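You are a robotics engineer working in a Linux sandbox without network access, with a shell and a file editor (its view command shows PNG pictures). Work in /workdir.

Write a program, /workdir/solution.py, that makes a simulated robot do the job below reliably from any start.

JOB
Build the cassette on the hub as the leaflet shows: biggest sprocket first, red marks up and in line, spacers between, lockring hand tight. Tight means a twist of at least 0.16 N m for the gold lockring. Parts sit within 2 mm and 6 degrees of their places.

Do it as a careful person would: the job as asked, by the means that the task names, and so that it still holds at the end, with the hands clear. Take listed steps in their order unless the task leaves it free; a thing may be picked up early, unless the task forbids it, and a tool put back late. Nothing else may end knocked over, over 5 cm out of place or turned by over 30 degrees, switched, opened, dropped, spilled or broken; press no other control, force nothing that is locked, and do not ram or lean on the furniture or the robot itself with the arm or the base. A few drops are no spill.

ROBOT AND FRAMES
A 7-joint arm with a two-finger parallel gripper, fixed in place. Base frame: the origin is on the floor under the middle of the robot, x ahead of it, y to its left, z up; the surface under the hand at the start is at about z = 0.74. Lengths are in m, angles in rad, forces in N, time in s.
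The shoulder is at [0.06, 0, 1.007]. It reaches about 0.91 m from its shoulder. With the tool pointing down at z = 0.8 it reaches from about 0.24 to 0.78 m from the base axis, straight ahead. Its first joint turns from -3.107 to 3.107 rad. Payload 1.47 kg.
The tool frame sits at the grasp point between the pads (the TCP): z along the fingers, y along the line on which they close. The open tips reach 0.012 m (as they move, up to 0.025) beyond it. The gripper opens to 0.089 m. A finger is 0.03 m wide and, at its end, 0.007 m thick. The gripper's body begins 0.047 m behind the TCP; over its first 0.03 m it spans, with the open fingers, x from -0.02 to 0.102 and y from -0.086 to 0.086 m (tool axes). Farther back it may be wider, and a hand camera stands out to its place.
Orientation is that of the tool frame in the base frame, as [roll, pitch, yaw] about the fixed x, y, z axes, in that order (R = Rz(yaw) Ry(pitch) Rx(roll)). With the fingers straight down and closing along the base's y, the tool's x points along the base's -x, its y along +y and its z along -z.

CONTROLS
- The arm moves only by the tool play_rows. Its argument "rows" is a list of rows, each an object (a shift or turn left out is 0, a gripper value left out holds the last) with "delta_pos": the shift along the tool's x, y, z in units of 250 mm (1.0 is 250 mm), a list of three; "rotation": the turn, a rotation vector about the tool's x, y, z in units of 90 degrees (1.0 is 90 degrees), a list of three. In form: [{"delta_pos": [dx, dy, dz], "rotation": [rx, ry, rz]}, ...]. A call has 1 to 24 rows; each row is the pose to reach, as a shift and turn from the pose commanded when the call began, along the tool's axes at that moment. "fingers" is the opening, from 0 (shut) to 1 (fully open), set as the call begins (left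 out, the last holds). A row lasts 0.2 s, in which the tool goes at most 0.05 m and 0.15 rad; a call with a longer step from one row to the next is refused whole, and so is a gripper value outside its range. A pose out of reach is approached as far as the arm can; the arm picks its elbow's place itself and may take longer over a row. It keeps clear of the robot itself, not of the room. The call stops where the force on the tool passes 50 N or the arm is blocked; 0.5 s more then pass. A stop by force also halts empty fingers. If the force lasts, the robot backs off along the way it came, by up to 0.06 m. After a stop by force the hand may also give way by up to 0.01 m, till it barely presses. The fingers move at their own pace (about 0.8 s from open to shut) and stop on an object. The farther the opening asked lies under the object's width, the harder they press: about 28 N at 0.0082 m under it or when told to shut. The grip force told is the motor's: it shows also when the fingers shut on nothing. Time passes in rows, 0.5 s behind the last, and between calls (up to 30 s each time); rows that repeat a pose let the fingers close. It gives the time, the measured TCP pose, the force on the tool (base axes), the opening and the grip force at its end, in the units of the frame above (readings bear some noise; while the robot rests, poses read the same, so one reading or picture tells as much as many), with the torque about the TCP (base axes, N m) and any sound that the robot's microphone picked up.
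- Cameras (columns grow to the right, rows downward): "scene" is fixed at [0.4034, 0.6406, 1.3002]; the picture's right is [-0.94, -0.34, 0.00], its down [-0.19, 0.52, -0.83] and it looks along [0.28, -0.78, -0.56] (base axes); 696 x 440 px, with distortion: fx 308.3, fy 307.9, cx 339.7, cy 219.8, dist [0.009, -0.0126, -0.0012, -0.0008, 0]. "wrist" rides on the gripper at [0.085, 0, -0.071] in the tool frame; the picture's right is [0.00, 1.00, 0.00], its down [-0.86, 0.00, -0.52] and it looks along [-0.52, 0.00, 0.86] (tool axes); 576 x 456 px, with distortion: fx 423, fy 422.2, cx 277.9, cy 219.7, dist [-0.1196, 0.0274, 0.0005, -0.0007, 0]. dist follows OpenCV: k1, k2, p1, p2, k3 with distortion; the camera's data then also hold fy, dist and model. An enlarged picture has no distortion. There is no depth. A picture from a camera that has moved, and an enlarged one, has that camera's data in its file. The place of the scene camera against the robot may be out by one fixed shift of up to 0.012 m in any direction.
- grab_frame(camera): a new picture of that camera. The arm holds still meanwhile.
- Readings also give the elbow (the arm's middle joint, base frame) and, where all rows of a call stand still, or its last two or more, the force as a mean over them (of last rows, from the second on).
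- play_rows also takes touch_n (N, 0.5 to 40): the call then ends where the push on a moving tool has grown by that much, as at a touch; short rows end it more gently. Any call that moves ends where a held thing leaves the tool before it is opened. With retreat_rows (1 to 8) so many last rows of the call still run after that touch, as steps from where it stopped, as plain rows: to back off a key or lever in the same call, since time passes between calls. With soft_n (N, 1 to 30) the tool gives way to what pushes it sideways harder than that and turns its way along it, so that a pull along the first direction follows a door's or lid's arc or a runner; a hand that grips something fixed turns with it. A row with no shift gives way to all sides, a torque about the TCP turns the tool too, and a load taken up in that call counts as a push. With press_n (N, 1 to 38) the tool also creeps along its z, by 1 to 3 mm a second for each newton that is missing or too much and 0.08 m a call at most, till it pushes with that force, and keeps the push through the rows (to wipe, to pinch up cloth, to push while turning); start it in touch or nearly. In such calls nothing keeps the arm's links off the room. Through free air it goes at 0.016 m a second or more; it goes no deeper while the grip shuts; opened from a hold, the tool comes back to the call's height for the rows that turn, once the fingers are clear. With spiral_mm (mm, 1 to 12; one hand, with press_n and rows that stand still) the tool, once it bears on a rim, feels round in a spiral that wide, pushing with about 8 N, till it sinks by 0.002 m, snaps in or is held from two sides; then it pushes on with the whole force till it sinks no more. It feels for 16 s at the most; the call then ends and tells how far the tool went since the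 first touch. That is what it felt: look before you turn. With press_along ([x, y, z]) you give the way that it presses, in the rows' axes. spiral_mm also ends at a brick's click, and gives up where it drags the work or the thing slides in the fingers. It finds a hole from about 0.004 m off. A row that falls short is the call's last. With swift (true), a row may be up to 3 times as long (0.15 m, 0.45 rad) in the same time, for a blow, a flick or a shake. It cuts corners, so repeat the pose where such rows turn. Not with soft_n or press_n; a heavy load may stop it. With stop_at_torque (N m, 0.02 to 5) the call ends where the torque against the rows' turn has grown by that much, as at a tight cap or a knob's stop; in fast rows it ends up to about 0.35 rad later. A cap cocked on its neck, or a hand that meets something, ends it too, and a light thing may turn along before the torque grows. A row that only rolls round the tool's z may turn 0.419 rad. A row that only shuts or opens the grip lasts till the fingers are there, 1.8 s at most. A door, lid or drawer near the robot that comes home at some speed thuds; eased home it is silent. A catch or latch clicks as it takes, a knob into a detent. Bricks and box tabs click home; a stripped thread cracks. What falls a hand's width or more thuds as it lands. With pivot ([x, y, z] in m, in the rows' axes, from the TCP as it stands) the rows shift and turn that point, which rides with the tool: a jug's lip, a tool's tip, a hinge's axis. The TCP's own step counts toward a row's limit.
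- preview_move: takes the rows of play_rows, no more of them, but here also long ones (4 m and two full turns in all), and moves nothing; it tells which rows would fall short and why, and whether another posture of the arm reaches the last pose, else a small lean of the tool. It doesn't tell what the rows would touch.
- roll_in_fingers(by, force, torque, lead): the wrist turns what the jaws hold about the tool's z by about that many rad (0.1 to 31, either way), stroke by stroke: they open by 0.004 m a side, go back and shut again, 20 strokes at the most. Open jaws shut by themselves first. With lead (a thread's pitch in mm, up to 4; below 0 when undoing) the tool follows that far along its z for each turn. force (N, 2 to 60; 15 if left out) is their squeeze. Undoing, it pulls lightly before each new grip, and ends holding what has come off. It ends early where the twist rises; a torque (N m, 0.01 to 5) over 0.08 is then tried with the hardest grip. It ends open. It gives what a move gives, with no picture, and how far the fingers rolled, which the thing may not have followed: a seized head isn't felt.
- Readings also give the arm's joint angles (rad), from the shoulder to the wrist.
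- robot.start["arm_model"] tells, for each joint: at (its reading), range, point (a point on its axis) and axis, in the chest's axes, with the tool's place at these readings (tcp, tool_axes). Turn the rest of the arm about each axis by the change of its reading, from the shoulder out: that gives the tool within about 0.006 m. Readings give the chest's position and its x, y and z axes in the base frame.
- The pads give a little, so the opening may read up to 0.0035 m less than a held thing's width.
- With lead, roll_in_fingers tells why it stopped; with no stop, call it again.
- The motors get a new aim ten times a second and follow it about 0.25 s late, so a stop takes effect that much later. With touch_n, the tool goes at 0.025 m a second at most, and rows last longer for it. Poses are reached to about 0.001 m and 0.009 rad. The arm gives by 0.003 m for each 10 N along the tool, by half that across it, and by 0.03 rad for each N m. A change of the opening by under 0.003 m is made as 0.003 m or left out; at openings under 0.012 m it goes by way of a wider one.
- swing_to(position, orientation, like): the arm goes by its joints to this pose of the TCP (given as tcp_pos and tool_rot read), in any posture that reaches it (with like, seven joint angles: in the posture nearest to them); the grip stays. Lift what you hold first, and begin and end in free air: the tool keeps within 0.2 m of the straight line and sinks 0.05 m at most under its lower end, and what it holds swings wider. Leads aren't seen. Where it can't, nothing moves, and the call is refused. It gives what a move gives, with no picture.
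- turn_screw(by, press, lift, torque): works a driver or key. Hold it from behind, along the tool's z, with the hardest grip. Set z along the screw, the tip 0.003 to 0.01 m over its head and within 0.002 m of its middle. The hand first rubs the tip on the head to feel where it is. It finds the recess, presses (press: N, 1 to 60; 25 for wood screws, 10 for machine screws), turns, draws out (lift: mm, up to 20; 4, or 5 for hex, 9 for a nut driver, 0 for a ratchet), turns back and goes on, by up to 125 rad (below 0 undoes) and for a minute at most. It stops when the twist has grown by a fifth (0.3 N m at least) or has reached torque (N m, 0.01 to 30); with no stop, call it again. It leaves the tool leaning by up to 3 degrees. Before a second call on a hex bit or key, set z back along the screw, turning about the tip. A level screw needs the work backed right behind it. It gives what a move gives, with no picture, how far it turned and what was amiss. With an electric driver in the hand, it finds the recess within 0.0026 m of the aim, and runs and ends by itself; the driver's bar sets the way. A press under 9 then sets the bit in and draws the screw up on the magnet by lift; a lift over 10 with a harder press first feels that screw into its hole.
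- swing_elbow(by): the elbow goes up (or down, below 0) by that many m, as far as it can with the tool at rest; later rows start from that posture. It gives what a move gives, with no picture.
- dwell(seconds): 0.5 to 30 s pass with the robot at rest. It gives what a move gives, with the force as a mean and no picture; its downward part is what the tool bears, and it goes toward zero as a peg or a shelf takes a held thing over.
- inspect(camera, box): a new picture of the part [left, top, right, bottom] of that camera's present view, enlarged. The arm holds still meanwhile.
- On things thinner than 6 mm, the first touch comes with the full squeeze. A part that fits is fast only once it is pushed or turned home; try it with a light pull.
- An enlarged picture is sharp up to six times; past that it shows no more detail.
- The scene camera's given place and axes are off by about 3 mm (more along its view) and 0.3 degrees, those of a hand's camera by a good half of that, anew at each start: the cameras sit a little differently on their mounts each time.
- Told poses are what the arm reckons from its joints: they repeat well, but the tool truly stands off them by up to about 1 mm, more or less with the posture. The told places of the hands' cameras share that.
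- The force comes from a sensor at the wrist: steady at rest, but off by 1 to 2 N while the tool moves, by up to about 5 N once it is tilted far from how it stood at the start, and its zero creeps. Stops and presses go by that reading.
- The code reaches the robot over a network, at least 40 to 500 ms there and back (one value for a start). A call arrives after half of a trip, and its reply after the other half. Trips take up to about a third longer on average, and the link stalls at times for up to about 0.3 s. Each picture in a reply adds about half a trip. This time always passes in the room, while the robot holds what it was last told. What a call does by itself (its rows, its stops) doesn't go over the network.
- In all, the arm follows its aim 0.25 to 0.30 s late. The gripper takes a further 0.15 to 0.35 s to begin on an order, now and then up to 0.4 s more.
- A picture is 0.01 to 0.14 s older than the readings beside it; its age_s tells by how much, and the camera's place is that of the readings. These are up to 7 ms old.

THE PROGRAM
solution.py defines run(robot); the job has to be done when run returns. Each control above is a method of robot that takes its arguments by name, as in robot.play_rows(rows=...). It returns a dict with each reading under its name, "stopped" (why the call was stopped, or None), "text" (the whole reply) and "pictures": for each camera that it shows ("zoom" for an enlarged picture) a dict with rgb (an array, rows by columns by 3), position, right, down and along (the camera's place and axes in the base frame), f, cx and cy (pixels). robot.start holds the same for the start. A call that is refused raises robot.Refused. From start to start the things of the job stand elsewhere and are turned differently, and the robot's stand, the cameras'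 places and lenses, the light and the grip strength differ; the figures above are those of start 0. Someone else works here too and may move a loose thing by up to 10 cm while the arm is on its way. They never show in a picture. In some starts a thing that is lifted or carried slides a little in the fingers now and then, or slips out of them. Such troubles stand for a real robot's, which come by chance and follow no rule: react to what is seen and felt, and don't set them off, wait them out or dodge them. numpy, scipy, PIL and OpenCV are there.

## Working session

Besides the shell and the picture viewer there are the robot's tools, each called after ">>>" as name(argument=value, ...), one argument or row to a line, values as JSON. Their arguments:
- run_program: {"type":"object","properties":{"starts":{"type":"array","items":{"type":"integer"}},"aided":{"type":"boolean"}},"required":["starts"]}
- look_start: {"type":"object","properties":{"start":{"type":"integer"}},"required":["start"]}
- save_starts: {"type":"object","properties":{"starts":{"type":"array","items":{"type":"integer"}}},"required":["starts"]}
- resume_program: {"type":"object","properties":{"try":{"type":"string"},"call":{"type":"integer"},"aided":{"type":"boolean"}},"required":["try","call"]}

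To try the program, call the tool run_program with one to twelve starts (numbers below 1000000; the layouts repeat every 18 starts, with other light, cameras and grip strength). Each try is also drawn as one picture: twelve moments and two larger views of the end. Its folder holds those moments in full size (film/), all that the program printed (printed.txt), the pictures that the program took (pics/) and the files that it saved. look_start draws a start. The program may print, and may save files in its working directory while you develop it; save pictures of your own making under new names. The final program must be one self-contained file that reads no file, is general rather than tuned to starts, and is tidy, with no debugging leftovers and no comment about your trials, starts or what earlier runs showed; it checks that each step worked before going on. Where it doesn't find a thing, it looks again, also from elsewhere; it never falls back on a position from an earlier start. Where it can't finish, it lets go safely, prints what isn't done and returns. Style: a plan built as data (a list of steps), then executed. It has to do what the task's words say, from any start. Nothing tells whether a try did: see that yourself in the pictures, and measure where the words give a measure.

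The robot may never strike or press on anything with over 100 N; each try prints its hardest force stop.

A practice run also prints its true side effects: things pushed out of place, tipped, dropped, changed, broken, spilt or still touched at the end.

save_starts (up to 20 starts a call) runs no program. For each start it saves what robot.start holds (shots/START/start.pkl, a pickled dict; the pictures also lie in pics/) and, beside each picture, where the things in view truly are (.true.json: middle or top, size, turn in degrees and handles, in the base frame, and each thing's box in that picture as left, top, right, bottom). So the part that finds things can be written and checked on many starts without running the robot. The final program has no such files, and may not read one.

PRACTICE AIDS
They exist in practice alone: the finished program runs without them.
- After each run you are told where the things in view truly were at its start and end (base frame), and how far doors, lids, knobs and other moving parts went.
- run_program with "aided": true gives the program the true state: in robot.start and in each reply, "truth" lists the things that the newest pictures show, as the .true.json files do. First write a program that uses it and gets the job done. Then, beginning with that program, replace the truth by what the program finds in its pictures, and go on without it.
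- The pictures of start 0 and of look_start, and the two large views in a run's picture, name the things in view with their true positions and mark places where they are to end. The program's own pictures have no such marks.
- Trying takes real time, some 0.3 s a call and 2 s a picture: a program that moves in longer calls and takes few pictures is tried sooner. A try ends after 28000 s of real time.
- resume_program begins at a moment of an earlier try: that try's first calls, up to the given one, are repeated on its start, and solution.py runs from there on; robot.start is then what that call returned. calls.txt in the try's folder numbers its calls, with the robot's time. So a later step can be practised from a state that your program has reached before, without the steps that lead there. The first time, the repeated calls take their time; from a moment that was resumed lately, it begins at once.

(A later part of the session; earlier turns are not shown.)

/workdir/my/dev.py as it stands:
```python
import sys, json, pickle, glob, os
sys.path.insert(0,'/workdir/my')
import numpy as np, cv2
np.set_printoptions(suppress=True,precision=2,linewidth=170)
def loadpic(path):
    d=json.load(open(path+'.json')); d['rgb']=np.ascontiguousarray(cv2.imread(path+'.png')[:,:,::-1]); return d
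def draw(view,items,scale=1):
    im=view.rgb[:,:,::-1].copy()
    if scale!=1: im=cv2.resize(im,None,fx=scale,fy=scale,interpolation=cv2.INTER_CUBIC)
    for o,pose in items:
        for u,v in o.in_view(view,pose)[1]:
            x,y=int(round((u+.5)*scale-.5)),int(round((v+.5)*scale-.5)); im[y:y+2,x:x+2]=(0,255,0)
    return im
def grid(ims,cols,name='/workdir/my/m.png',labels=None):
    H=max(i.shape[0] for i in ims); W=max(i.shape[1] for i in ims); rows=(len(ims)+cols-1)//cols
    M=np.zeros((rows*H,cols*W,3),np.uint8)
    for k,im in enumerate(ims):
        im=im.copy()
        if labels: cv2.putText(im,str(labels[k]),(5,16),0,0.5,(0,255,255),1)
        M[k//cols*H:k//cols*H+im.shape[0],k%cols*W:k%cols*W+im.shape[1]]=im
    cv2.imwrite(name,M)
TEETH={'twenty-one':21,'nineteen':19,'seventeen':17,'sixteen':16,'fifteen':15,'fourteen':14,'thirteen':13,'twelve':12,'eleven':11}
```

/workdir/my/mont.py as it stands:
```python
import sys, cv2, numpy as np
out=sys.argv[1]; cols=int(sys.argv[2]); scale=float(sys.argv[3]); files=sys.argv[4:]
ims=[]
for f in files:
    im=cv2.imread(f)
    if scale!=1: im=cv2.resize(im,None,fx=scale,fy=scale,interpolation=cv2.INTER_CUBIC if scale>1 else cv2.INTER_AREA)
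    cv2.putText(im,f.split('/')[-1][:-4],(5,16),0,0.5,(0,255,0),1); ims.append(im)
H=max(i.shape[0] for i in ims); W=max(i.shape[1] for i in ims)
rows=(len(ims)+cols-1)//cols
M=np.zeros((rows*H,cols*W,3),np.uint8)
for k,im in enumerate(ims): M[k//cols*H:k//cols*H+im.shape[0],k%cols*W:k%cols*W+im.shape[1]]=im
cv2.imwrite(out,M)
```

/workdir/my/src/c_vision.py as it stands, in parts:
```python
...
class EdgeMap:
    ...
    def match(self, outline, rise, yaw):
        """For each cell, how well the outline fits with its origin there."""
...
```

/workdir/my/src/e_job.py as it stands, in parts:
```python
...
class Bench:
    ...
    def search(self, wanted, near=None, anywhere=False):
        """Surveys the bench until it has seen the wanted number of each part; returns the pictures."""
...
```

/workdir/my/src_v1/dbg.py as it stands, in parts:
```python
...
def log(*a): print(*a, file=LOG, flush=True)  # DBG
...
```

```bash
cd /workdir/my/src; head -c 29000 e_job.py
```

```text
# ---------------------------------------------------------------- the job

class Setback(Exception):
    """An attempt went wrong; the step can be tried again."""


class Bench:
    """What has been seen where, and the search for what hasn't."""

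    def __init__(self, arm):
        self.arm = arm
        self.seen = {part: [] for part in (HUB, *SPROCKETS, SPACER, LOCKRING)}

    def enter(self, part, score, pose):
        """Keeps the best sighting of each place."""
        if all(level_distance(pose.p, other.p) > 15 * MM or score > rival for rival, other in self.seen[part]):
            self.forget(part, pose)
            self.seen[part].append((score, pose))

    def forget(self, part, pose):
        self.seen[part] = [entry for entry in self.seen[part] if level_distance(pose.p, entry[1].p) > 15 * MM]

    def search(self, wanted, near=None, anywhere=False):
        """Surveys the bench until it has seen the wanted number of each part; returns the pictures."""
        arm, pictures = self.arm, []
        arm.move(arm.aim.at_height(max(arm.aim.p[2], 1.0)))
        spots = [(np.radians(angle), 0.43) for angle in range(-75, 106, 30)]
        spots += [(np.radians(angle), 0.68) for angle in range(-70, 91, 20)]
        while spots and any(len(self.seen[part]) < count for part, count in wanted.items()):
            known = [pose.p for entries in self.seen.values() for _, pose in entries]
            focus = near if near is not None else np.mean(known, axis=0) if known else arm.aim.p
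            spot = min(spots, key=lambda s: level_distance(viewpoint(*s).p, focus))
            spots.remove(spot)
            if not arm.swing(viewpoint(*spot)):
                log('swing refused', spot)  # DBG
                continue
            pictures.append(arm.picture())
            view = View(pictures[-1], arm.mount)
            edges = EdgeMap(view, Pose(view.middle_at(BENCH_HEIGHT)).at_height(0.0), 0.32)
            for part in wanted:
                others = np.arange(BENCH_HEIGHT + part.thickness, 0.87, 9 * MM) if anywhere else []
                found = [entry for z in (part.waits_at, *others) for entry in edges.detect(part, z)]
                for score, pose in found:
                    sight = view.project(pose.p)
                    if all(score >= rival or np.linalg.norm(view.project(other.p) - sight) > 12 for rival, other in found):
                        self.enter(part, score, pose)
            log('survey', np.degrees(spot[0]), spot[1], [len(v) for v in self.seen.values()])  # DBG
        return pictures

    def row_angle(self):
        """The direction of the rows of spacers."""
        points = np.array([pose.p[0] + 1j * pose.p[1] for _, pose in self.seen[SPACER]])
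        steps = (points[:, None] - points).ravel()
        steps = steps[(abs(steps) > 50 * MM) & (abs(steps) < 78 * MM)]
        return np.angle(np.sum((steps / abs(steps)) ** 4)) / 4


@dataclass
class Load:
    """A part in the hand."""

    part: Part
    held: Pose          # its pose in the tool frame
    yaw: float          # its yaw on the hub
    source: Pose        # where it was picked up
    tries: int = 0


class Job:
    def __init__(self, robot):
        self.arm = Arm(robot)
        self.bench = Bench(self.arm)
        self.hub = None
        self.drift = np.zeros(3)    # from where the hub shows from aside to where it shows from right above
        self.rows = 0.0         # direction of the rows of spacers
        self.pegs = []          # places of the pegs that the parts wait on
        self.stack = []         # (part, height of its top over the hub's rim)
        self.load = None
        self.short_steps = 0    # how many more short steps the lockring is to be turned by
        self.lost_at = None     # where the part of the present step was last known to be

    # ---- finding

    def survey(self):
        arm = self.arm
        arm.set_opening(0.09)
        first = arm.picture()
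        arm.mount = calibrate_mount([first])[0]
        pictures = self.bench.search({part: 8 if part is SPACER else 1 for part in self.bench.seen})
        arm.mount, share = calibrate_mount([first] + pictures[:5])
        log('mount', arm.mount.offset_from(NOMINAL_MOUNT) * 1000, share)  # DBG
        for part, entries in self.bench.seen.items(): log(part.name, [(round(s, 2), (p.p[:2] * 1000).round(), round(np.degrees(p.yaw))) for s, p in entries])  # DBG
        self.pegs = [pose.p for part in (*SPROCKETS, SPACER) for _, pose in self.bench.seen[part]]
        self.rows = self.bench.row_angle()

    def find_hub(self):
        arm = self.arm
        if not self.bench.seen[HUB]:
            self.bench.search({HUB: 1})
        for _, guess in sorted(self.bench.seen[HUB], key=lambda entry: -entry[0]):
            for side in (0.0, 2.1, -2.1):
                if not arm.swing(overhead(guess.p + 0.055 * guess.spun(side).R[:, 0] + 0.19 * UP)):
                    continue
                view = arm.look()
                found = EdgeMap(view, Pose(guess.p), 0.07).detect(HUB)
                log('hub candidates', [(s, fmt(p)) for s, p in found])  # DBG
                if not found:
                    break
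                pose, _ = measure(view, HUB, found[0][1], shifts=along_sight(view, guess.p, (-4, 0, 4)))
                marked, clear = turned_to_mark(HUB, view, pose)
                pose = measure_hub(view, marked)
                log('hub', fmt(marked), clear, 'r', level_distance(marked.p, SHOULDER))  # DBG
                if clear and pose is not None:
                    self.hub = pose
                    return
        self.bench.seen[HUB] = []
        raise Setback("the hub wasn't found")

    def see_hub(self, view):
        """Measures the hub anew, as the arm's readings differ a little from posture to posture."""
        pose = measure_hub(view, self.hub)
        if pose is None:
            self.back_off()
            self.find_hub()
            raise Setback("the hub had to be found again")
        self.hub = pose

    def see_load(self, view):
        """Measures how the part sits in the hand."""
        load = self.load
        pose = locate(view, load.part, view.tool @ load.held, 15 * MM, rises=(-3, 0, 3, 6))
        if pose is None:
            raise Setback(f"the {load.part.name} doesn't show in the hand")
        load.held = view.tool.inverse() @ pose

    def last_sighting(self, part):
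        """Where the part was seen; it is searched for if it has gone missing."""
        bench = self.bench
        if self.lost_at is not None or not bench.seen[part]:
            missing = 8 - len(self.stack) // 2 if part is SPACER else 1
            bench.seen[part] = []
            bench.search({part: missing}, near=self.lost_at, anywhere=True)
            log('found', [(round(s, 2), fmt(p)) for s, p in bench.seen[part]])  # DBG
        if not bench.seen[part]:
            raise Setback(f"the {part.name} wasn't found")
        if part is SPACER:
            near = self.hub.p if self.lost_at is None else self.lost_at
            return min((pose for _, pose in bench.seen[part]), key=lambda pose: level_distance(pose.p, near))
        return max(bench.seen[part], key=lambda entry: entry[0])[1]

    # ---- picking up

    def obstacles(self, place):
        """The hub, its sprockets and the pegs, other than what stands at this place, as upright posts."""
        x, y, rim = self.hub.p
        posts = [(x, y, rim + 12 * MM, 9 * MM), (x, y, rim, 21 * MM), (x, y, rim - FLANGE_DEPTH, FLANGE_RADIUS)]
        posts += [(x, y, rim + top, part.width / 2) for part, top in self.stack]
        for x, y, z in self.pegs:
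            posts += [(x, y, z + 8 * MM, 17 * MM), (x, y, z, 22 * MM)]
        return np.array([post for post in posts if level_distance(np.array(post), place) > 15 * MM])

    def choose_grip(self, part, place, present=None):
        """The tool's heading at the part, its heading at the hub and its lean.

        They are in reach, clear of the rest and, if the tool's present pose is given, near to that.
        """
        hand, posts = hand_points(part.width + 11 * MM), self.obstacles(place.p)
        turns = np.radians(np.arange(0, 360, 10))
        if part.teeth:
            headings = place.yaw + np.arange(2 * part.teeth) * np.pi / part.teeth
        elif part is SPACER:        # only along the rows do the jaws miss the ribs that it rests on
            headings = self.rows + np.arange(4) * np.pi / 2
        else:
            headings = turns

        def cost_at_hub(heading, lean):
            tool = part.grip(self.hub.raised(0.03), heading, lean)
            return strain(tool) + 0.5 * abs(wrist_angle(tool.p, heading) + (0.0 if lean else np.pi / 2))

        options = []
        for lean in LEANS:
            easiest = min(turns, key=lambda heading: cost_at_hub(heading, lean))
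            for heading in headings:
                at_hub = heading - place.yaw + self.hub.yaw if part.teeth else easiest
                tool = part.grip(place, heading, lean)
                gap = clearance(tool.apply(hand), posts)
                cost = (strain(tool.at_height(TRAVEL_HEIGHT)) + cost_at_hub(at_hub, lean)
                        + lean * (8 + 1000 * abs(part.contact(place, heading)))
                        + 0.2 * abs(wrist_angle(tool.p, heading) - wrist_angle(self.hub.p, at_hub))
                        + 3000 * max(8 * MM - gap, 0) + 100 * max(20 * MM - gap, 0))
                if present is not None:
                    cost += 3 * np.linalg.norm(tool.offset_from(present)[3:])
                options.append((cost, heading, at_hub, lean, gap))
        best = min(options)
        log('  grip: cost %.1f wrists %.0f %.0f lean %.0f gap %.1f dist %.0f contact %.1f' % (best[0], np.degrees(wrist_angle(place.p, best[1])), np.degrees(wrist_angle(self.hub.p, best[2])), np.degrees(best[3]), best[4] * 1000, 1000 * level_distance(place.p, self.hub.p), 1000 * part.contact(place, best[1])))  # DBG
        return best[1:4]

    def approach(self, part):
        """Brings the open hand over the part and measures where it lies."""
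        arm = self.arm
        guess = self.last_sighting(part)
        self.bench.forget(part, guess)
        self.lost_at = guess.p
        arm.set_opening(part.width + 11 * MM)
        heading, _, lean = self.choose_grip(part, guess)
        arm.travel(part.grip(guess.at_height(max(guess.p[2], SPROCKETS[0].waits_at) + 0.028), heading, lean))
        show(arm, 'above')  # DBG
        view = arm.look()
        place = (locate(view, part, guess, 25 * MM, tilt_leeway=0.01)
                 or locate(view, part, guess, 45 * MM, rises=range(-32, 33, 8), tilt_leeway=0.01))
        if place is None:
            raise Setback(f"the {part.name} isn't where it was")
        return place

    def pick_up(self, part):
        """Takes the part by its rim and lifts it off its peg."""
        arm = self.arm
        place = self.approach(part)
        heading, at_hub, lean = self.choose_grip(part, place, arm.aim)
        grip = part.grip(place, heading, lean)
        arm.move(grip.at_height(arm.aim.p[2]), grip.raised(0.012), step=0.015)
        arm.move(grip, step=0.003, touch_n=3)
        show(arm, 'down')  # DBG
        if arm.tool.p[2] - grip.p[2] > 1.5 * MM:
            raise Setback(f"the fingers met something above the {part.name}")
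        empty = arm.force[2]
        arm.set_opening(part.width - 12 * MM)
        show(arm, 'grip')  # DBG
        yaw = self.hub.yaw if part.teeth else place.yaw + at_hub - heading
        self.load = Load(part, arm.tool.inverse() @ place, yaw, place)
        self.check_load()
        arm.move(grip.raised(0.012), step=0.004, settle=3)
        log('  weight %.2f of %.2f' % (empty - arm.force[2], part.weight))  # DBG
        if empty - arm.force[2] > part.weight + 1.0:
            arm.move(grip, step=0.003)
            self.load = None
            raise Setback(f"something else comes up with the {part.name}")

    def check_load(self):
        arm, part = self.arm, self.load.part
        if abs(arm.opening - part.width) > 3 * MM:
            self.lost_at, self.load = (arm.tool @ self.load.held).p, None
            show(arm, 'LOST')  # DBG
            raise Setback(f"the {part.name} isn't in the hand")

    # ---- stacking

    def on_axis(self, height, shift=(0.0, 0.0), turn=0.0):
        """The tool pose that holds the load level on the hub's axis, its top this high over the rim."""
        return Pose(self.hub.p + self.drift + [*shift, height], turn_z(self.load.yaw + turn)) @ self.load.held.inverse()

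    def load_height(self):
        return (self.arm.tool @ self.load.held).p[2] - self.hub.p[2]

    def sighting_pose(self, tool, ray):
        """The tool shifted aside, so that the camera sees the hub along this ray."""
        camera = tool.apply(CAMERA_PLACE)
        spot = camera + ray * (self.hub.p[2] - camera[2]) / ray[2]
        return Pose(tool.p + self.hub.p - spot, tool.R)

    def line_up(self):
        """Carries the load to the hub and holds it just over the rim, with the red marks in line."""
        arm, load = self.arm, self.load
        entry = THREAD_START if load.part is LOCKRING else load.part.thickness
        above = self.on_axis(entry + 26 * MM)
        arm.travel(self.sighting_pose(above, above.R @ PAST_THE_LOAD))
        show(arm, 'sight')  # DBG
        self.check_load()
        view = arm.look()
        self.see_hub(view)
        self.see_load(view)
        if load.part.teeth:
            load.yaw = self.hub.yaw
        arm.move(self.on_axis(entry + 26 * MM), self.on_axis(entry + 15 * MM), step=0.02, settle=2)
        show(arm, 'over')  # DBG
        self.check_load()
        view = arm.look()
        self.see_load(view)
        drift = None if load.part is LOCKRING else hub_drift(view, self.hub, view.tool @ load.held)
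        self.drift = self.drift if drift is None else drift
        arrived = arm.park(self.on_axis(entry + 3 * MM), step=0.006)
        show(arm, 'hover')  # DBG
        log('  off axis', ((arm.tool @ load.held).p - self.hub.p - self.drift) * 1000)  # DBG
        self.check_load()
        if not arrived:
            raise Setback(f"the {load.part.name} couldn't be brought over the hub")

    def wiggle(self, force, sway, turn):
        """Presses the load down while circling it a little and turning it to and fro."""
        arm = self.arm
        height = (arm.aim @ self.load.held).p[2] - self.hub.p[2]
        on_rim = self.load_height() > self.load.part.thickness - 1.2 * MM
        middle = -(arm.tool.p - arm.aim.p)[:2] * on_rim
        phases = np.linspace(0, 2 * np.pi, 13)[1:]
        poses = [self.on_axis(height, middle + sway * np.array([np.cos(phase), np.sin(phase)]), turn * np.sin(2 * phase))
                 for phase in phases]
        arm.play(poses + [self.on_axis(height)] * 2, press_n=force, press_along=(-UP @ arm.aim.R).tolist())

    def push_home(self, seat):
        """Slides the load down the hub, till it or the finger tips rest on the stack."""
        arm, part = self.arm, self.load.part
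        sprockets = [top for other, top in self.stack if other.teeth]
        goal = max(seat, sprockets[-1] + part.overhang(self.load.held)) if sprockets else seat
        arm.move(self.on_axis(goal - 3 * MM), step=0.002, touch_n=5)
        efforts = list(WIGGLES)
        while True:
            show(arm, f'insert {self.load_height() * 1000:.1f} goal {goal * 1000:.1f} seat {seat * 1000:.1f}')  # DBG
            self.check_load()
            before = self.load_height()
            if before < goal + 1.2 * MM:
                return
            if part is SPACER and before < 0.0 and len(efforts) < len(WIGGLES):
                return
            if not efforts:
                raise Setback(f"the {part.name} doesn't go down the hub")
            log('   wiggle', efforts[0])  # DBG
            self.wiggle(*efforts[0])
            if self.load_height() > before - 1.5 * MM:
                efforts.pop(0)

    def release(self):
        """Eases the push, lets go and looks back at the hub."""
        arm, part = self.arm, self.load.part
        arm.move(arm.aim.at_height(max(arm.aim.p[2], arm.tool.p[2])))
        self.lost_at, self.load = self.hub.p, None
        arm.set_opening(part.width + 7 * MM)
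        above = arm.aim.at_height(self.hub.p[2] + 0.05)
        arm.move(above, self.sighting_pose(above, turn_z(above.heading) @ [0.3, 0.0, -1.0]), step=0.015, settle=2)
        arm.catch_up()
        return arm.look()

    def check_seat(self, view, part, seat):
        """Makes sure that the part is on the hub's splines. It may hang a little: the next part takes it down."""
        hub = measure_hub(view, self.hub) or self.hub
        guess, highest = hub.raised(max(seat, 0.0)), np.clip(-1 * MM, seat + 1.3 * MM, seat + 4.5 * MM)
        if part.teeth:
            guess, share = measure_on_hub(view, part, hub, seat)
            log('  seat: %.2f over, share %.2f' % ((guess.p[2] - hub.p[2] - seat) * 1000, share), guess.offset_from(hub)[[0, 1, 5]] * 1000)  # DBG
            if share > 0.45 and guess.p[2] - hub.p[2] < highest:
                return
        elif part is SPACER:
            highest = 0.3 * MM
        place = locate(view, part, guess, 12 * MM)
        if place is None:
            if part is SPACER and spacer_shows(view, hub, seat):
                return
            raise Setback(f"the {part.name} isn't on the hub")
        log('  lies at', (place.p - hub.p) * 1000, 'seat %.1f' % (seat * 1000))  # DBG
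        if place.p[2] - hub.p[2] > highest or level_distance(place.p, hub.p) > 2 * MM:
            self.bench.enter(part, 1.0, place)
            self.lost_at = None
            raise Setback(f"the {part.name} is caught on the hub")

    def put_on(self, part):
        if part is LOCKRING:
            seat = THREAD_START
        else:
            seat = (self.stack[-1][1] if self.stack else -FLANGE_DEPTH) + part.thickness
        if self.load is not None and self.load.tries > 1:
            self.put_back()
        if self.load is None:
            self.pick_up(part)
        self.load.tries += 1
        self.line_up()
        self.push_home(seat)
        view = self.release()
        pickle.dump((self.hub.p, self.hub.R, self.arm.mount.p, self.arm.mount.R, view.camera.p, view.camera.R, view.rgb, seat), open(f'seat{len(self.stack):02d}.pkl', 'wb'))  # DBG
        self.check_seat(view, part, seat)
        self.stack.append((part, seat))
        self.lost_at = None

    # ---- screwing

    def ring_grip(self, height, wrist, lean):
        """The tool pose that holds the lockring on the hub, its top this high over the rim."""
        return LOCKRING.grip(Pose(self.hub.p + self.drift).raised(height), heading_for(self.hub.p, wrist), lean)

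    def choose_stroke(self):
        """The hand's lean and how far the wrist can then turn to either side of straight ahead."""
        def sweep(lean):
            angles = np.arange(0.3, 2.35, 0.05)
            easy = [strain(self.ring_grip(THREAD_START, angle, lean)) == 0 for angle in angles]
            return angles[max(np.cumprod(easy).sum() - 1, 0)]

        lean = max(LEANS, key=lambda lean: sweep(lean) - lean)
        return lean, sweep(lean)

    def stroke(self, height, lean, sweep):
        """Grips the lockring, turns it clockwise through one sweep and lets go; returns the twist it held last.

        Once it resists, it is turned in short steps, with the twist read at rest after each.
        """
        arm, wrist = self.arm, -sweep
        idle = arm.twist_about(self.hub.p)
        arm.set_opening(LOCKRING.width - 12 * MM)
        show(arm, 'regrip')  # DBG
        while True:
            if abs(arm.opening - LOCKRING.width) > 2 * MM:
                self.short_steps = 5
                raise Setback("the fingers aren't on the lockring")
            if wrist > sweep - 0.05 or self.short_steps and arm.twist_about(self.hub.p) - idle > HAND_TIGHT + 0.04:
                break
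            end = min(wrist + (0.1 if self.short_steps else 3.0), sweep)
            angles = np.linspace(wrist, end, int((end - wrist) / 0.14) + 2)[1:]
            poses = [self.ring_grip(height - 0.3 * MM - THREAD_LEAD * (angle + sweep), angle, lean) for angle in angles]
            free = arm.follow(poses, settle=2, stop_at_torque=2 * HAND_TIGHT if self.short_steps else SNUG)
            free = free and arm.twist_about(self.hub.p) - idle < 0.7 * SNUG
            self.short_steps = max(self.short_steps - 1, 0) if free else 5
            self.turned += wrist_angle(self.hub.p, arm.aim.heading) - wrist  # DBG
            wrist = max(wrist_angle(self.hub.p, arm.aim.heading), wrist + 0.02)
            show(arm, f'turned {self.turned:.2f} twist {arm.twist_about(self.hub.p) - idle:.2f}')  # DBG
        held = arm.twist_about(self.hub.p)
        arm.set_opening(LOCKRING.width + 8 * MM)
        log('  held %.2f' % (held - arm.twist_about(self.hub.p)))  # DBG
        return held - arm.twist_about(self.hub.p)

    def tighten(self):
        """Screws the lockring down stroke by stroke, watching it sink, until it holds a firm twist."""
        arm = self.arm
        lean, sweep = self.choose_stroke()
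        log('  stroke', np.degrees(lean), sweep); self.turned = 0  # DBG
        ring = self.hub.raised(self.stack[-1][1])
        arm.set_opening(LOCKRING.width + 8 * MM)
        arm.travel(self.ring_grip(THREAD_START + 0.015, -sweep, lean))
        for _ in range(int(1.6 * (THREAD_START - THREAD_END) / THREAD_LEAD / (2 * sweep))):
            ring = locate(arm.look(), LOCKRING, Pose(ring.p), 6 * MM, rises=(-6, -3, 0, 3), tilt_leeway=0.005)
            if ring is None:
                raise Setback("the lockring doesn't show on the hub")
            height = max(ring.p[2] - self.hub.p[2], THREAD_END)
            log('  ring at %.2f' % ((ring.p[2] - self.hub.p[2]) * 1000))  # DBG
            self.stack[-1] = (LOCKRING, height)
            arm.park(self.ring_grip(height, -sweep, lean), step=0.005)
            if self.stroke(height, lean, sweep) > HAND_TIGHT:
                if height > THREAD_END + 2 * sweep * THREAD_LEAD + 1.5 * MM:
                    raise Setback("the lockring binds before it is home")
                return
            arm.catch_up()
            angles = np.linspace(wrist_angle(self.hub.p, arm.aim.heading), -sweep, int(sweep / 0.07) + 2)
            arm.follow([self.ring_grip(height, angle, lean) for angle in angles], settle=1)
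        raise Setback("the lockring doesn't get tight")

    # ---- ending a step

    def back_off(self):
        """Lifts the hand clear, after opening it a little unless it carries a part."""
        arm = self.arm
        if self.load is None:
            arm.move(arm.aim.at_height(max(arm.aim.p[2], arm.tool.p[2])))
            arm.set_opening(arm.opening + 8 * MM)
        arm.move(arm.aim.at_height(max(arm.aim.p[2], TRAVEL_HEIGHT + 0.02)), step=0.01, settle=1)
        arm.catch_up()

    def withdraw(self):
        self.arm.move(self.arm.aim.at_height(1.0), step=0.02, settle=1)

    def put_back(self):
        """Sets a carried part down where it came from and lifts the hand clear."""
        arm, load = self.arm, self.load
        if load is not None:
            home = load.source @ load.held.inverse()
            arm.travel(home.raised(0.02))
            arm.move(home, step=0.003, touch_n=3)
            self.bench.enter(load.part, 1.0, load.source)
            self.load = self.lost_at = None
        self.back_off()


@dataclass
class Step:
    title: str
    action: object
    arguments: tuple = ()


def make_plan():
    plan = [Step("look over the bench", Job.survey), Step("find the hub", Job.find_hub)]
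    for number, part in enumerate(SPROCKETS):
        if number:
            plan.append(Step(f"put on spacer {number}", Job.put_on, (SPACER,)))
        plan.append(Step(f"put on the {part.name}", Job.put_on, (part,)))
    return plan + [Step("set the lockring on its thread", Job.put_on, (LOCKRING,)),
                   Step("screw the lockring tight", Job.tighten), Step("take the hand away", Job.withdraw)]


def carry_out(job, step):
    """Tries a step until it has worked; returns whether it did."""
    for _ in range(ATTEMPTS):
        try:
            step.action(job, *step.arguments)
            return True
        except (Setback, job.arm.robot.Refused) as trouble:
            print(f"Trying to {step.title}: {trouble}")
            log('TROUBLE', trouble)  # DBG
            job.back_off()
    return False


def run(robot):
    job, plan = Job(robot), make_plan()
    for index, step in enumerate(plan):
        log('=====', step.title)  # DBG
        if not carry_out(job, step):
            job.put_back()
            print("Not done: " + "; ".join(step.title for step in plan[index:]))
            return
    print("The cassette is built and its lockring is tight.")
```

```bash
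cd /workdir/my/src; tail -c +29001 e_job.py
```

```text
(no output)
```

```bash
cd /workdir/my; cat lg.sh sm.sh at.py ov.py t3.py; ls /workdir; ls /workdir/*/ | head -50
```

```text
#!/bin/bash
# usage: lg.sh run from-pattern lines
grep -v "mean force" /workdir/runs/$1/log.txt | grep -A$3 -m1 -- "$2" | sed -e 's/ T \[[^]]*\]//' -e 's/; the commanded pose now.*//' -e "s/the force on the tool changed by as much as was asked/touch/" | grep -v "note: \[.stopped in row" | cut -c1-${4:-200}
#!/bin/bash
# compact per-part summary of a run's log
python3 - "$@" <<'PY'
import re,sys
for run in sys.argv[1:]:
    print('##',run); out=''
    for l in open(f'/workdir/runs/{run}/log.txt'):
        if l.startswith('====='):
            if out: print(out)
            out=l[6:].strip().replace('put on the ','').replace('put on ','').replace('-tooth sprocket','T')[:9]+':'
        elif l.startswith('  grip: cost'): g=re.search(r'wrists (\S+) (\S+) lean (\S+) gap (\S+)',l); G=f' w{g[1]}/{g[2]} L{g[3]}'
        elif l.startswith('  weight'): out+=G+' wt'+l.split()[1]
        elif l.startswith('   locate'):
            t=[float(x) for x in re.search(r'tilt \[([^\]]*)\]',l)[1].split()]; s=float(re.search(r'share (\S+)',l)[1])
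            if s>0.55 and max(map(abs,t))>3: out+=' TILT%.0f'%max(map(abs,t))
        elif l.startswith('   hub'):
            s=float(re.search(r'share (\S+)',l)[1])
            if s<0.6: out+=' HUB%.2f'%s
        elif l.startswith('   drift'):
            d=[float(x) for x in re.search(r'side \[([^\]]*)\]',l)[1].split()]; out+=' d%.1f,%.1f'%(d[0],d[1])+('' if float(l.split()[-1])>0.42 else '?')
        elif l.startswith('  insert'):
            w=l.split(); out+=(' g'+w[3]+' >' if not out.endswith('|') and '>' not in out.split('!')[-1] else '')+' '+w[1]
        elif l.startswith('  seat:'): out+=' S'+l.split()[1]+'/'+l.split()[4]
        elif l.startswith('  lies at'): out+=' lies'+re.sub(r'\s+',' ',l[9:].split(']')[0])+']'
        elif l.startswith('   blue'): out+=' blue'+l.split()[1].strip('[]')
        elif l.startswith('TROUBLE'): out+=' !'+l[8:].strip()+'!'
        elif l.startswith('  stroke'): out+=l.strip()[:22]
        elif l.startswith('  ring at'): out+=' %.1f'%float(l.split()[2])
        elif l.startswith('   unwinding'): out+=' UNWIND'
        elif l.startswith('   not arrived'): out+=' NA'
        elif l.startswith('  held') and float(l.split()[1])>0.1: out+=' held'+l.split()[1]
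        elif l.startswith('  turned') and abs(float(l.split()[3]))>0.1: out+=' (%s:%s)'%(l.split()[1],l.split()[3])
    print(out)
PY
"""at.py out cols scale run:time ... -> montage of the wrist pictures taken first at/after these times"""
import glob,os,sys
def pic_at(run,t):
    calls=[l.split() for l in open(f'/workdir/runs/{run}/calls.txt')]
    grabs=[float(c[1]) for c in calls if len(c)>3 and c[3]=='grab_frame']
    pics=sorted(glob.glob(f'/workdir/runs/{run}/pics/*_wrist.png'))[1:]
    return next(p for p,g in zip(pics,grabs) if g>=t)
if __name__=='__main__':
    sel=[pic_at(a.split(':')[0],float(a.split(':')[1])) for a in sys.argv[4:]]
    print([s.split('/')[-3]+'/'+s.split('/')[-1][:3] for s in sel])
    os.system('python3 /workdir/my/mont.py '+' '.join(sys.argv[1:4]+sel))
from ld import *
def pic(run,n): return loadpic(f'/workdir/runs/{run}/pics/{n:03d}_wrist')
def mount_of(run):
    import re
    l=[x for x in open(f'/workdir/runs/{run}/log.txt') if x.startswith('mount')][0]
    v=np.array(re.findall(r'-?\d+\.?\d*',l.split(']')[0]),float)/1000
    return NOMINAL_MOUNT.nudged(v)
def overlay(view,part,pose,half=110,scale=4,outline=None):
    c=view.project(pose.p[None])[0].round().astype(int)
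    im=cv2.copyMakeBorder(view.rgb[...,::-1].copy(),200,200,200,200,cv2.BORDER_CONSTANT)
    im=im[c[1]+200-half:c[1]+200+half,c[0]+200-half:c[0]+200+half]
    im=cv2.resize(im,None,fx=scale,fy=scale,interpolation=cv2.INTER_CUBIC)
    _,px,_=(outline or part.outline).in_view(view,pose)
    for p in (px-(c-half)+0.5)*scale-0.5: cv2.circle(im,tuple(np.round(p).astype(int)),1,(0,255,0),-1)
    return im
from ov import *
import re,sys
def masked(view,outline,pose,load,radius):
    frame=load.inverse()
    eye,local=frame.apply(view.camera.p),frame.apply(pose.apply(outline.points))
    at=eye+(local-eye)*(eye[2]/(eye[2]-local[:,2]))[:,None]
    k=np.linalg.norm(at[:,:2],axis=1)<radius
    return Outline(outline.points[k],outline.tangents[k],outline.faces[k])
def parse(run):
    L=[l for l in open(f'/workdir/runs/{run}/log.txt')]
    calls=[l.split() for l in open(f'/workdir/runs/{run}/calls.txt')]
    grabs=[float(c[1]) for c in calls if len(c)>3 and c[3]=='grab_frame']
    pics=sorted(int(os.path.basename(f)[:3]) for f in glob.glob(f'/workdir/runs/{run}/pics/*_wrist.png'))[1:]
    out=[];hub=None
    def pose(l):
        m=re.search(r'\[([^\]]*)\] yaw (\S+) tilt \[([^\]]*)\]',l)
        p=np.array(m[1].split(),float)/1000; t=np.radians(np.array(m[3].split(),float))
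        return Pose(p,turn_z(np.radians(float(m[2])))).nudged(np.r_[0,0,0,-t[1],t[0],0])
    for i,l in enumerate(L):
        if l.startswith('   hub'): hub=pose(l)
        if l.startswith('  over'):
            t=float(l.split()[2]); k=min(j for j,g in enumerate(grabs) if g>=t)
            ll=[x for x in L[i:i+4] if x.startswith('   locate')][0]
            out.append((pics[k],Pose(hub.p,turn_z(hub.yaw)),pose(ll),ll.split()[1]))
    return out
if __name__=='__main__':
  for run in sys.argv[1:]:
    m=mount_of(run); ims=[]
    for n,hub,load,name in parse(run):
        v=View(pic(run,n),m)
        rad={'spacer':15.5,'lockring':9}.get(name,14.8)*MM
        o=masked(v,HUB.outline,hub,load,rad)
        fits=[fit_outline([v],o,hub.nudged(np.r_[dx*MM,dy*MM,0,0,0,0]),[2*MM,2*MM,0.02*MM,1e-4,1e-4,1e-4],reaches=(0.7,0.5,0.35,0.25,0.25),prior=hub) for dx in (-0.7,0,0.7) for dy in (-0.7,0,0.7)]
        P,s=max(fits,key=lambda f:f[1])
        print(run,n,name,len(o.points),(P.p-hub.p)*1000,'%.2f'%s)
        ims.append(overlay(v,HUB,P,half=80,scale=3,outline=o))
    cv2.imwrite(f'/tmp/v{run}.png',np.hstack(ims[:3]))
__pycache__
my
pics
runs
shots
solution.py
start0
/workdir/__pycache__/:
solution.cpython-313.pyc

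/workdir/my/:
arm0.py
at.py
build.sh
bundle.py
camX.npy
core.py
dev.py
e1.py
e10.py
e2.py
e3.py
e4.py
e5.py
e6.py
e7.py
e8.py
e9.py
ed.py
find.py
g1.py
g10.py
g2.py
g3.py
g4.py
g5.py
g6.py
g7.py
g8.py
g9.py
geo.py
laya.pkl
layb.pkl
ld.py
leaf.png
lg.sh
lib.py
m.png
m2.png
mont.py
ov.py
scene0.png
scene1.png
sm.sh
src
src_v1
t1.py
```

```bash
cd /workdir/my; ./lg.sh 026_start2 "===== put on spacer 4" 70 220
```

```text
===== put on spacer 4
  grip: cost 1.4 wrists -24 -93 lean 0 gap 8.6 dist 186 contact 0.0
  above t 308.1 p [483.3 178.2 824. ] err [ 0.12 -0.02  0.37 -1.87  0.93  0.02] F [-0.3, -0.4, -0.2] w 0.0528 g 0.1 q [-0.13 -0.45]
   locate spacer [483.83 178.39 772.44] yaw 0.0 tilt [ 0.16 -0.1 ] share 0.66 True shift [0.64 0.17 1.44] level 0.0
  grip: cost 1.4 wrists -24 -93 lean 0 gap 8.2 dist 185 contact 0.0
  down t 311.4 p [484.  178.4 790.9] err [ 0.17  0.01 -0.67 -1.87  0.93  0.02] F [-0.2, -0.4, 0.0] w 0.0528 g 0.0 q [-0.12 -0.46]
  grip t 312.8 p [484.  178.5 791.9] err [ 0.17  0.11  0.33 -1.87  0.93  0.02] F [-0.2, -0.3, -0.1] w 0.0408 g 23.5 q [-0.12 -0.46]
  weight 0.10 of 0.00
  sight t 318.7 p [657.1 245.3 907.1] err [ 0.51 -0.16  0.24 -1.77 -4.28 -3.4 ] F [0.2, -0.4, -0.2] w 0.0408 g 24.1 q [-0.02 -1.7 ]
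   hub [630.39 291.38 859.22] yaw -134.8 tilt [ 0.01 -0.  ] share 0.69 moved [-0.1  -0.04  0.18]
   locate spacer [657.3  244.34 886.9 ] yaw 72.8 tilt [ 0.02 -0.03] share 0.78 True shift [-0.04 -0.85 -0.58] level 0.0
  over t 321.1 p [630.4 292.6 896.7] err [ 0.03  0.12  0.08  2.19  1.59 -3.4 ] F [-0.1, -0.6, 0.1] w 0.0408 g 23.5 q [ 0.01 -1.61]
   locate spacer [630.81 291.67 876.38] yaw 72.8 tilt [-0.26  0.05] share 0.79 True shift [ 0.06 -0.17 -0.2 ] level 0.0
   drift [-0.16  0.66 -0.  ] side [0.17 0.1  0.  ] share 0.58
   not arrived [ 0.46  0.44  1.08  0.73 -3.41 -3.4 ] stopped in row 3: the held thing left the tool; the commanded pose is now the measured one
  hover t 322.8 p [630.9 293.1 885.9] err [0. 0. 0. 0. 0. 0.] F [0.0, -0.3, 1.8] w 0.03 g 0.0 q [ 0.01 -1.61]
  off axis [0.52 0.45 6.44]
  LOST t 322.8 p [630.9 293.1 885.9] err [0. 0. 0. 0. 0. 0.] F [0.0, -0.3, 1.8] w 0.03 g 0.0 q [ 0.01 -1.61]
TROUBLE the spacer isn't in the hand
survey 29.999999999999996 0.68 [1, 0, 0, 0, 0, 1, 1, 1, 1, 1, 4, 1]
survey 10.0 0.68 [1, 0, 0, 0, 0, 1, 1, 1, 1, 1, 4, 1]
survey 14.999999999999998 0.43 [1, 0, 0, 0, 0, 1, 1, 1, 1, 1, 6, 1]
found [(0.81, '[489.52  69.66 741.36] yaw 0.0 tilt [0. 0.]'), (0.78, '[648.52 288.66 822.36] yaw 0.0 tilt [0. 0.]'), (0.92, '[577.03  92.35 777.36] yaw 0.0 tilt [0. 0.]'), (0.93, '[486.9   88.35 771.  ] yaw 0.0 tilt [0. 
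  grip: cost 78.6 wrists -111 -3 lean 16 gap -16.1 dist 18 contact 0.0
   not arrived [ 0.19  0.32  4.93 -4.85  6.91  2.6 ] None
   unwinding [0.342, 0.881, 0.054, 0.997, 0.211, 1.398, -2.063]
   not arrived [ 0.79 -0.68  4.13  3.67  1.7   1.78] None
  above t 349.6 p [648.  289.2 875.1] err [ 0.79 -0.68  4.13  3.67  1.7   1.78] F [-1.7, -2.4, 7.0] w 0.054 g 2.2 q [ 0.08 -2.06]
   locate spacer [641.07 281.87 825.15] yaw 0.3 tilt [-8.53  4.19] share 0.31 True shift [-7.45 -6.79  2.79] level 0.34
   locate spacer [633.42 288.98 851.02] yaw 1.0 tilt [  6.54 -10.02] share 0.47 True shift [-15.1    0.32  28.66] level 0.34
TROUBLE the spacer isn't where it was
survey 29.999999999999996 0.68 [1, 0, 0, 0, 0, 1, 1, 1, 1, 1, 3, 1]
survey 10.0 0.68 [1, 0, 0, 0, 0, 1, 1, 1, 1, 1, 5, 1]
found [(0.83, '[489.81  69.98 741.36] yaw 0.0 tilt [0. 0.]'), (0.74, '[535.81  24.98 741.36] yaw 0.0 tilt [0. 0.]'), (0.79, '[652.81 286.98 813.36] yaw 0.0 tilt [0. 0.]'), (0.93, '[533.73  44.63 771.  ] yaw 0.0 tilt [0. 
  grip: cost 87.5 wrists 69 -3 lean 22 gap -18.8 dist 23 contact 0.0
  above t 377.6 p [654.8 284.2 863.3] err [ 0.    0.    0.45 -1.78  0.26 -0.78] F [0.7, -2.3, 2.2] w 0.0528 g 1.1 q [-0.27  1.45]
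   locate spacer [652.5  286.5  813.29] yaw 0.0 tilt [-0.  0.] share 0.16 True shift [-0.31 -0.48 -0.07] level 0.34
   locate spacer [652.5  286.5  813.29] yaw 0.0 tilt [-0.  0.] share 0.16 True shift [-0.31 -0.48 -0.07] level 0.34
TROUBLE the spacer isn't where it was
survey 29.999999999999996 0.68 [1, 0, 0, 0, 0, 1, 1, 1, 1, 1, 2, 1]
survey 10.0 0.68 [1, 0, 0, 0, 0, 1, 1, 1, 1, 1, 4, 1]
survey 14.999999999999998 0.43 [1, 0, 0, 0, 0, 1, 1, 1, 1, 1, 6, 1]
found [(0.82, '[489.25  70.73 741.36] yaw 0.0 tilt [0. 0.]'), (0.78, '[536.25  24.73 741.36] yaw 0.0 tilt [0. 0.]'), (0.93, '[533.52  44.69 768.36] yaw 0.0 tilt [0. 0.]'), (0.93, '[577.52  92.69 777.36] yaw 0.0 tilt [0. 
  grip: cost 1.2 wrists -127 -93 lean 0 gap 9.5 dist 206 contact 0.0
  above t 403.2 p [577.5  92.8 824.6] err [-0.02  0.11  0.11 -3.9  -1.83 -1.78] F [0.2, -0.7, -0.2] w 0.0524 g 0.0 q [-0.06 -2.23]
   locate spacer [577.21  90.96 771.65] yaw 0.0 tilt [ 0.04 -0.26] share 0.77 True shift [-0.31 -1.73 -5.71] level 0.0
  grip: cost 1.3 wrists -127 -93 lean 0 gap 8.0 dist 207 contact 0.0
  down t 406.5 p [576.9  90.8 790.4] err [-0.31 -0.16 -0.38 -2.53 -0.37 -1.78] F [0.0, -0.3, -0.3] w 0.0524 g 0.0 q [-0.05 -2.23]
  grip t 407.9 p [576.9  90.8 790.4] err [-0.31 -0.16 -0.38 -2.53 -0.37 -1.78] F [-0.1, 0.0, -0.3] w 0.0412 g 23.6 q [-0.05 -2.23]
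  weight 0.00 of 0.00
  sight t 412.9 p [656.7 245.7 906.5] err [-0.07  0.18  0.17  1.9  -2.14  1.39] F [0.0, -0.4, 0.1] w 0.0412 g 24.5 q [-0.05 -1.72]
   hub [630.4  291.44 859.27] yaw -134.8 tilt [0.01 0.  ] share 0.67 moved [0.01 0.06 0.05]
   locate spacer [656.71 245.45 887.79] yaw -16.8 tilt [0.08 0.2 ] share 0.78 True shift [-0.36 -0.16  0.18] level 0.0
  over t 415.4 p [630.5 291.6 895.6] err [-0.03 -0.04  0.4  -2.75  1.07  1.39] F [0.2, -0.5, 0.0] w 0.0412 g 23.3 q [-0.03 -1.63]
   locate spacer [630.57 291.48 876.98] yaw -16.8 tilt [ 0.14 -0.  ] share 0.80 True shift [ 0.04 -0.07 -0.02] level 0.0
   drift [-0.41  0.64 -0.01] side [-0.03 -0.02  0.  ] share 0.48
  hover t 419.4 p [631.2 291.7 886.2] err [ 0.    0.04  0.    3.24 -0.    1.5 ] F [0.5, -1.4, 10.9] w 0.0412 g 23.7 q [-0.03 -1.63]
  off axis [1.11 0.1  8.34]
  insert 6.2 goal -15.3 seat -18.6 t 420.8 p [630.3 291.4 884.1] err [ 0.03 -0.26  0.    4.95 -0.94  0.42] F [0.0, -0.1, 0.7] w 0.0412 g 24.1 q [-0.03 -1.63]
   wiggle (5, 0.0004, 0.026)
  insert 5.8 goal -15.3 seat -18.6 t 424.2 p [630.  291.6 883.7] err [-0.27 -0.06  1.62  3.22 -1.94  3.43] F [-0.5, -1.2, 5.4] w 0.0412 g 24.1 q [-0.02 -1.63]
   wiggle (5, 0.0008, 0.04)
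  insert 5.7 goal -15.3 seat -18.6 t 427.7 p [630.1 291.4 883.6] err [-0.17 -0.26  1.59 -1.12 -4.43  0.43] F [-0.7, -0.9, 5.3] w 0.0412 g 23.6 q [-0.02 -1.62]
   wiggle (7, 0.0009000000000000001, 0.04)
  insert 5.6 goal -15.3 seat -18.6 t 431.1 p [629.9 292.  883.5] err [-0.37  0.34  2.01 -0.11 -0.18 -1.59] F [-1.1, -1.8, 6.7] w 0.0412 g 23.7 q [-0.01 -1.62]
   wiggle (8, 0.0014, 0.05)
  insert 5.0 goal -15.3 seat -18.6 t 434.5 p [630.3 291.9 882.9] err [ 0.03  0.24  2.25  2.98 -5.54  1.45] F [-0.4, -1.4, 7.5] w 0.0412 g 23.6 q [-0.   -1.62]
TROUBLE the spacer doesn't go down the hub
  sight t 438.3 p [657.4 244.9 905.5] err [ 0.    0.    0.    0.85  0.16 -1.59] F [0.2, 0.2, -0.4] w 0.0412 g 24.0 q [-0.01 -1.7 ]
```

```bash
cd /workdir/my; cat mont.py ld.py; python3 at.py /tmp/m.png 3 1 026_start2:321 026_start2:349 026_start2:377 026_start2:412 026_start2:415 026_start2:438
```

```text
import sys, cv2, numpy as np
out=sys.argv[1]; cols=int(sys.argv[2]); scale=float(sys.argv[3]); files=sys.argv[4:]
ims=[]
for f in files:
    im=cv2.imread(f)
    if scale!=1: im=cv2.resize(im,None,fx=scale,fy=scale,interpolation=cv2.INTER_CUBIC if scale>1 else cv2.INTER_AREA)
    cv2.putText(im,f.split('/')[-1][:-4],(5,16),0,0.5,(0,255,0),1); ims.append(im)
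H=max(i.shape[0] for i in ims); W=max(i.shape[1] for i in ims)
rows=(len(ims)+cols-1)//cols
M=np.zeros((rows*H,cols*W,3),np.uint8)
for k,im in enumerate(ims): M[k//cols*H:k//cols*H+im.shape[0],k%cols*W:k%cols*W+im.shape[1]]=im
cv2.imwrite(out,M)
from dev import *
os.chdir('/tmp')
for f in ('a_geometry','dbg','b_shapes','c_vision','d_arm','e_job'):
    exec(open(f'/workdir/my/src/{f}.py').read())
os.chdir('/workdir')
def log(*a): print(*a)
def truth(s):
    T={}
    for f in glob.glob(f'/workdir/shots/{s}/pics/*.true.json'):
        for t in json.load(open(f))['things']: T[(t['name'],tuple(t['centre']))]=t
    return list(T.values())
['026_start2/211', '026_start2/230', '026_start2/243', '026_start2/263', '026_start2/266', '026_start2/278']
```

View /tmp/m.png

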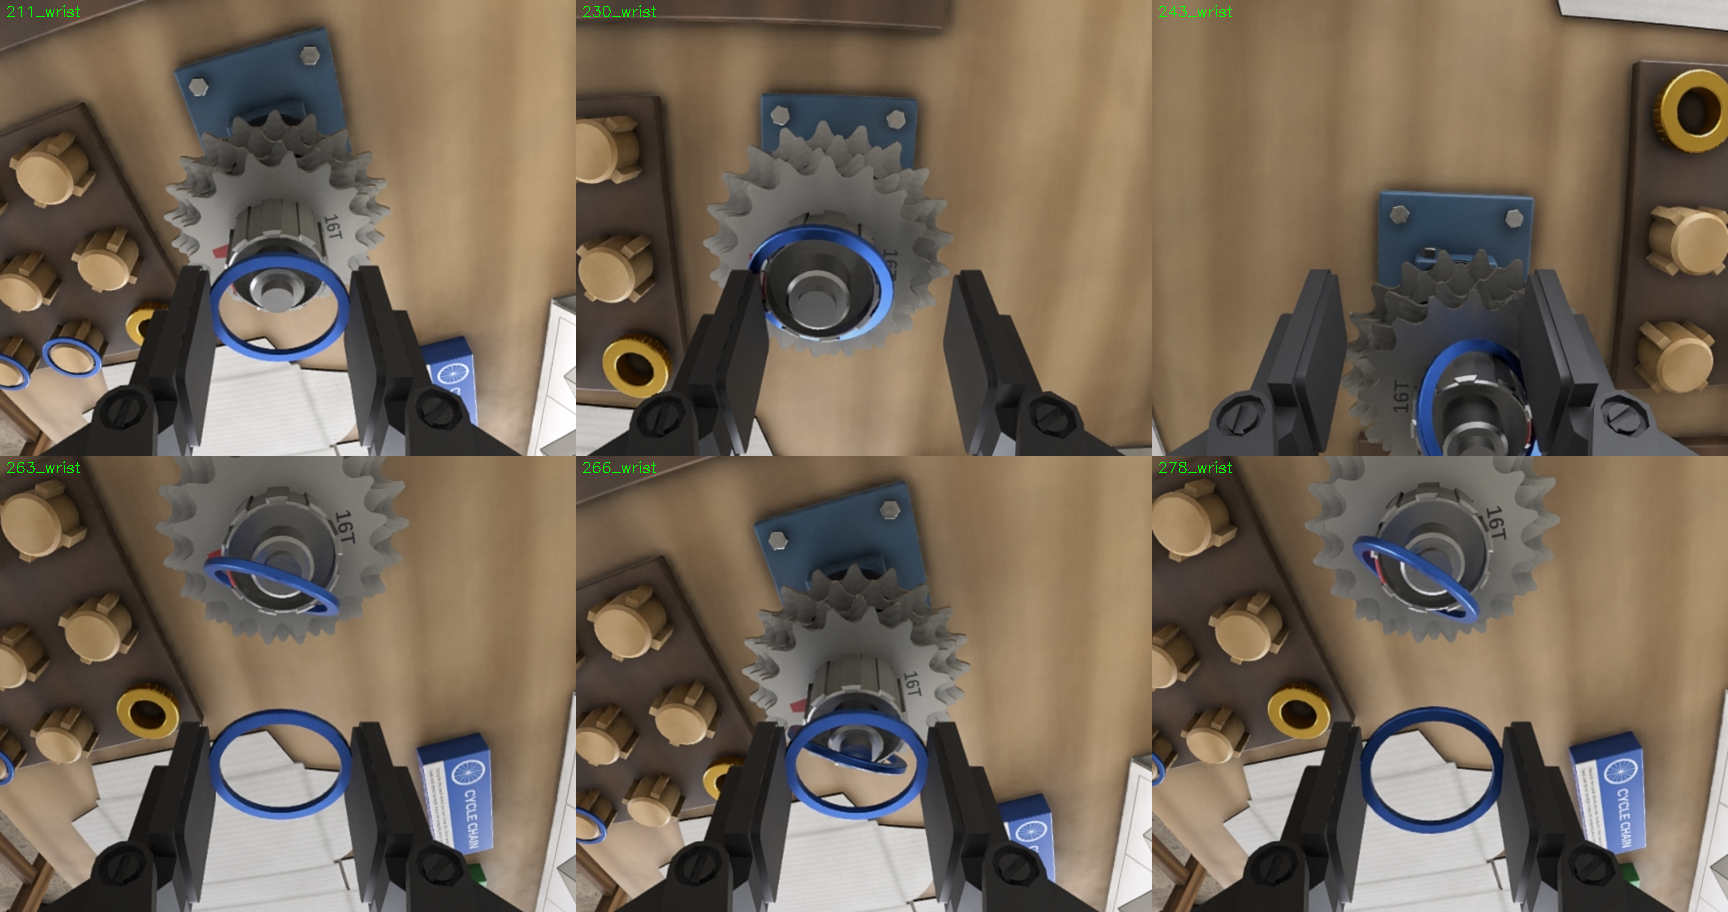

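```bash
cd /workdir/my; ls /workdir/runs | tail -22 | tr '\n' ' '; python3 - <<'E'
import re,glob
import numpy as np
for run in sorted(glob.glob('/workdir/runs/02[2-6]_start*')):
    try: L=open(run+'/log.txt').read().split('\n')
    except: continue
    step=''; st=''; n=0; ev=[]
    for l in L:
        if l.startswith('====='): step=l[6:].replace('put on ','').replace('the ','')[:9]
        m=re.match(r'  (above|down|grip t|sight|over|hover|insert|LOST)',l)
        if m: 
            st=m[1]; t=re.search(r' t (\S+)',l); t=t[1] if t else ''
            if st=='grip t': n+=1
            if st=='LOST': ev.append(f'{step} LOST t{t}')
        if l.startswith('   locate') and st in('sight','over'):
            s=float(re.search(r'share (\S+)',l)[1]); sh=np.array(re.search(r'shift \[([^\]]*)\]',l)[1].split(),float); ti=np.array(re.search(r'tilt \[([^\]]*)\]',l)[1].split(),float)
            if s<0.6 or np.linalg.norm(sh)>1.6 or abs(ti).max()>2.5: ev.append(f'{step} {st} t{t} sh{sh} ti{ti} s{s}')
    print(run.split('/')[-1],n,'grips'); 
    for e in ev[:12]: print('    ',e)
E
```

```text
014_start9 015_start1 015_start3 016_start1 016_start3 017_start0 018_start3 019_start3 020_start1 021_start1 023_start0 023_start7 024_start0 024_start7 025_start3 025_start7 026_start1 026_start11 026_start14 026_start2 026_start4 026_start5 023_start0 16 grips
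     spacer 5 sight t516.9 sh[-0.12 -0.31 -0.04] ti[-0.87 -3.47] s0.88
     spacer 8 sight t821.1 sh[-1.12 -0.65 -3.24] ti[ 0.46 -0.14] s0.45
     spacer 8 sight t825.6 sh[-1.07 -0.61 -3.16] ti[ 0.26 -0.03] s0.46
     spacer 8 over t828.8 sh[0.8  2.66 4.37] ti[0.34 0.47] s0.42
     spacer 8 sight t833.4 sh[-0.07 -0.17 -0.27] ti[ 0.19 -0.15] s0.45
     spacer 8 over t836.5 sh[0.74 2.29 4.06] ti[0.34 0.7 ] s0.42
     spacer 8 sight t841.4 sh[0.06 0.06 0.13] ti[ 0.01 -0.03] s0.45
     spacer 8 sight t845.7 sh[0.17 0.15 0.3 ] ti[-0.5   0.04] s0.45
     spacer 8 over t848.8 sh[0.13 2.48 3.98] ti[-0.09  0.57] s0.43
023_start7 7 grips
     spacer 1 LOST t85.8
     spacer 1 LOST t110.1
     spacer 1 LOST t132.8
024_start0 18 grips
024_start7 8 grips
     spacer 3 LOST t225.0
     spacer 3 LOST t279.5
025_start3 19 grips
     spacer 1 sight t82.3 sh[-1.39  0.47  2.29] ti[-21.56  -2.54] s0.71
     spacer 2 sight t144.2 sh[-1.52  0.6   2.49] ti[-22.35  -2.44] s0.71
     spacer 4 sight t268.9 sh[0.72 0.73 1.91] ti[ 0.2  -0.03] s0.76
025_start7 19 grips
026_start1 19 grips
     12-tooth  sight t487.3 sh[ 0.26 -0.44 -1.05] ti[-0.23  0.09] s0.53
     12-tooth  sight t491.7 sh[ 0.25 -0.44 -1.04] ti[-0.22  0.06] s0.52
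026_start11 0 grips
026_start14 18 grips
026_start2 11 grips
     16-tooth  sight t247.2 sh[ 1.26 -2.99 -1.34] ti[-0.29  1.17] s0.49
     16-tooth  sight t252.4 sh[ 1.25 -2.96 -1.3 ] ti[-0.26  1.14] s0.49
     spacer 4 LOST t322.8
     spacer 4 sight t438.3 sh[-0.23  0.53  2.41] ti[-2.79 10.23] s0.7
026_start4 18 grips
     spacer 3 over t231.2 sh[-0.04 -0.05  5.36] ti[-0.56 -0.38] s0.85
     13-tooth  sight t441.3 sh[-0.44  0.09  1.1 ] ti[-0.77 -0.7 ] s0.18
     13-tooth  sight t445.8 sh[ 1.36 -2.1   1.96] ti[2.24 1.52] s0.93
026_start5 18 grips
     21-tooth  sight t48.8 sh[ 0.2  -0.09  0.48] ti[-0.02  0.04] s0.11
     21-tooth  sight t59.9 sh[0.26 0.29 1.03] ti[0.28 0.25] s0.13
     spacer 4 sight t362.2 sh[ 0.49 -0.36  1.52] ti[0.8  0.43] s0.76
     spacer 5 sight t427.5 sh[0.9  0.36 2.29] ti[0.6  1.03] s0.74
     11-tooth  sight t639.4 sh[-0.08  0.16  0.85] ti[-0.17  0.26] s0.23
     11-tooth  sight t644.1 sh[-0.41 -0.26  0.31] ti[-0.11 -0.03] s0.2
```

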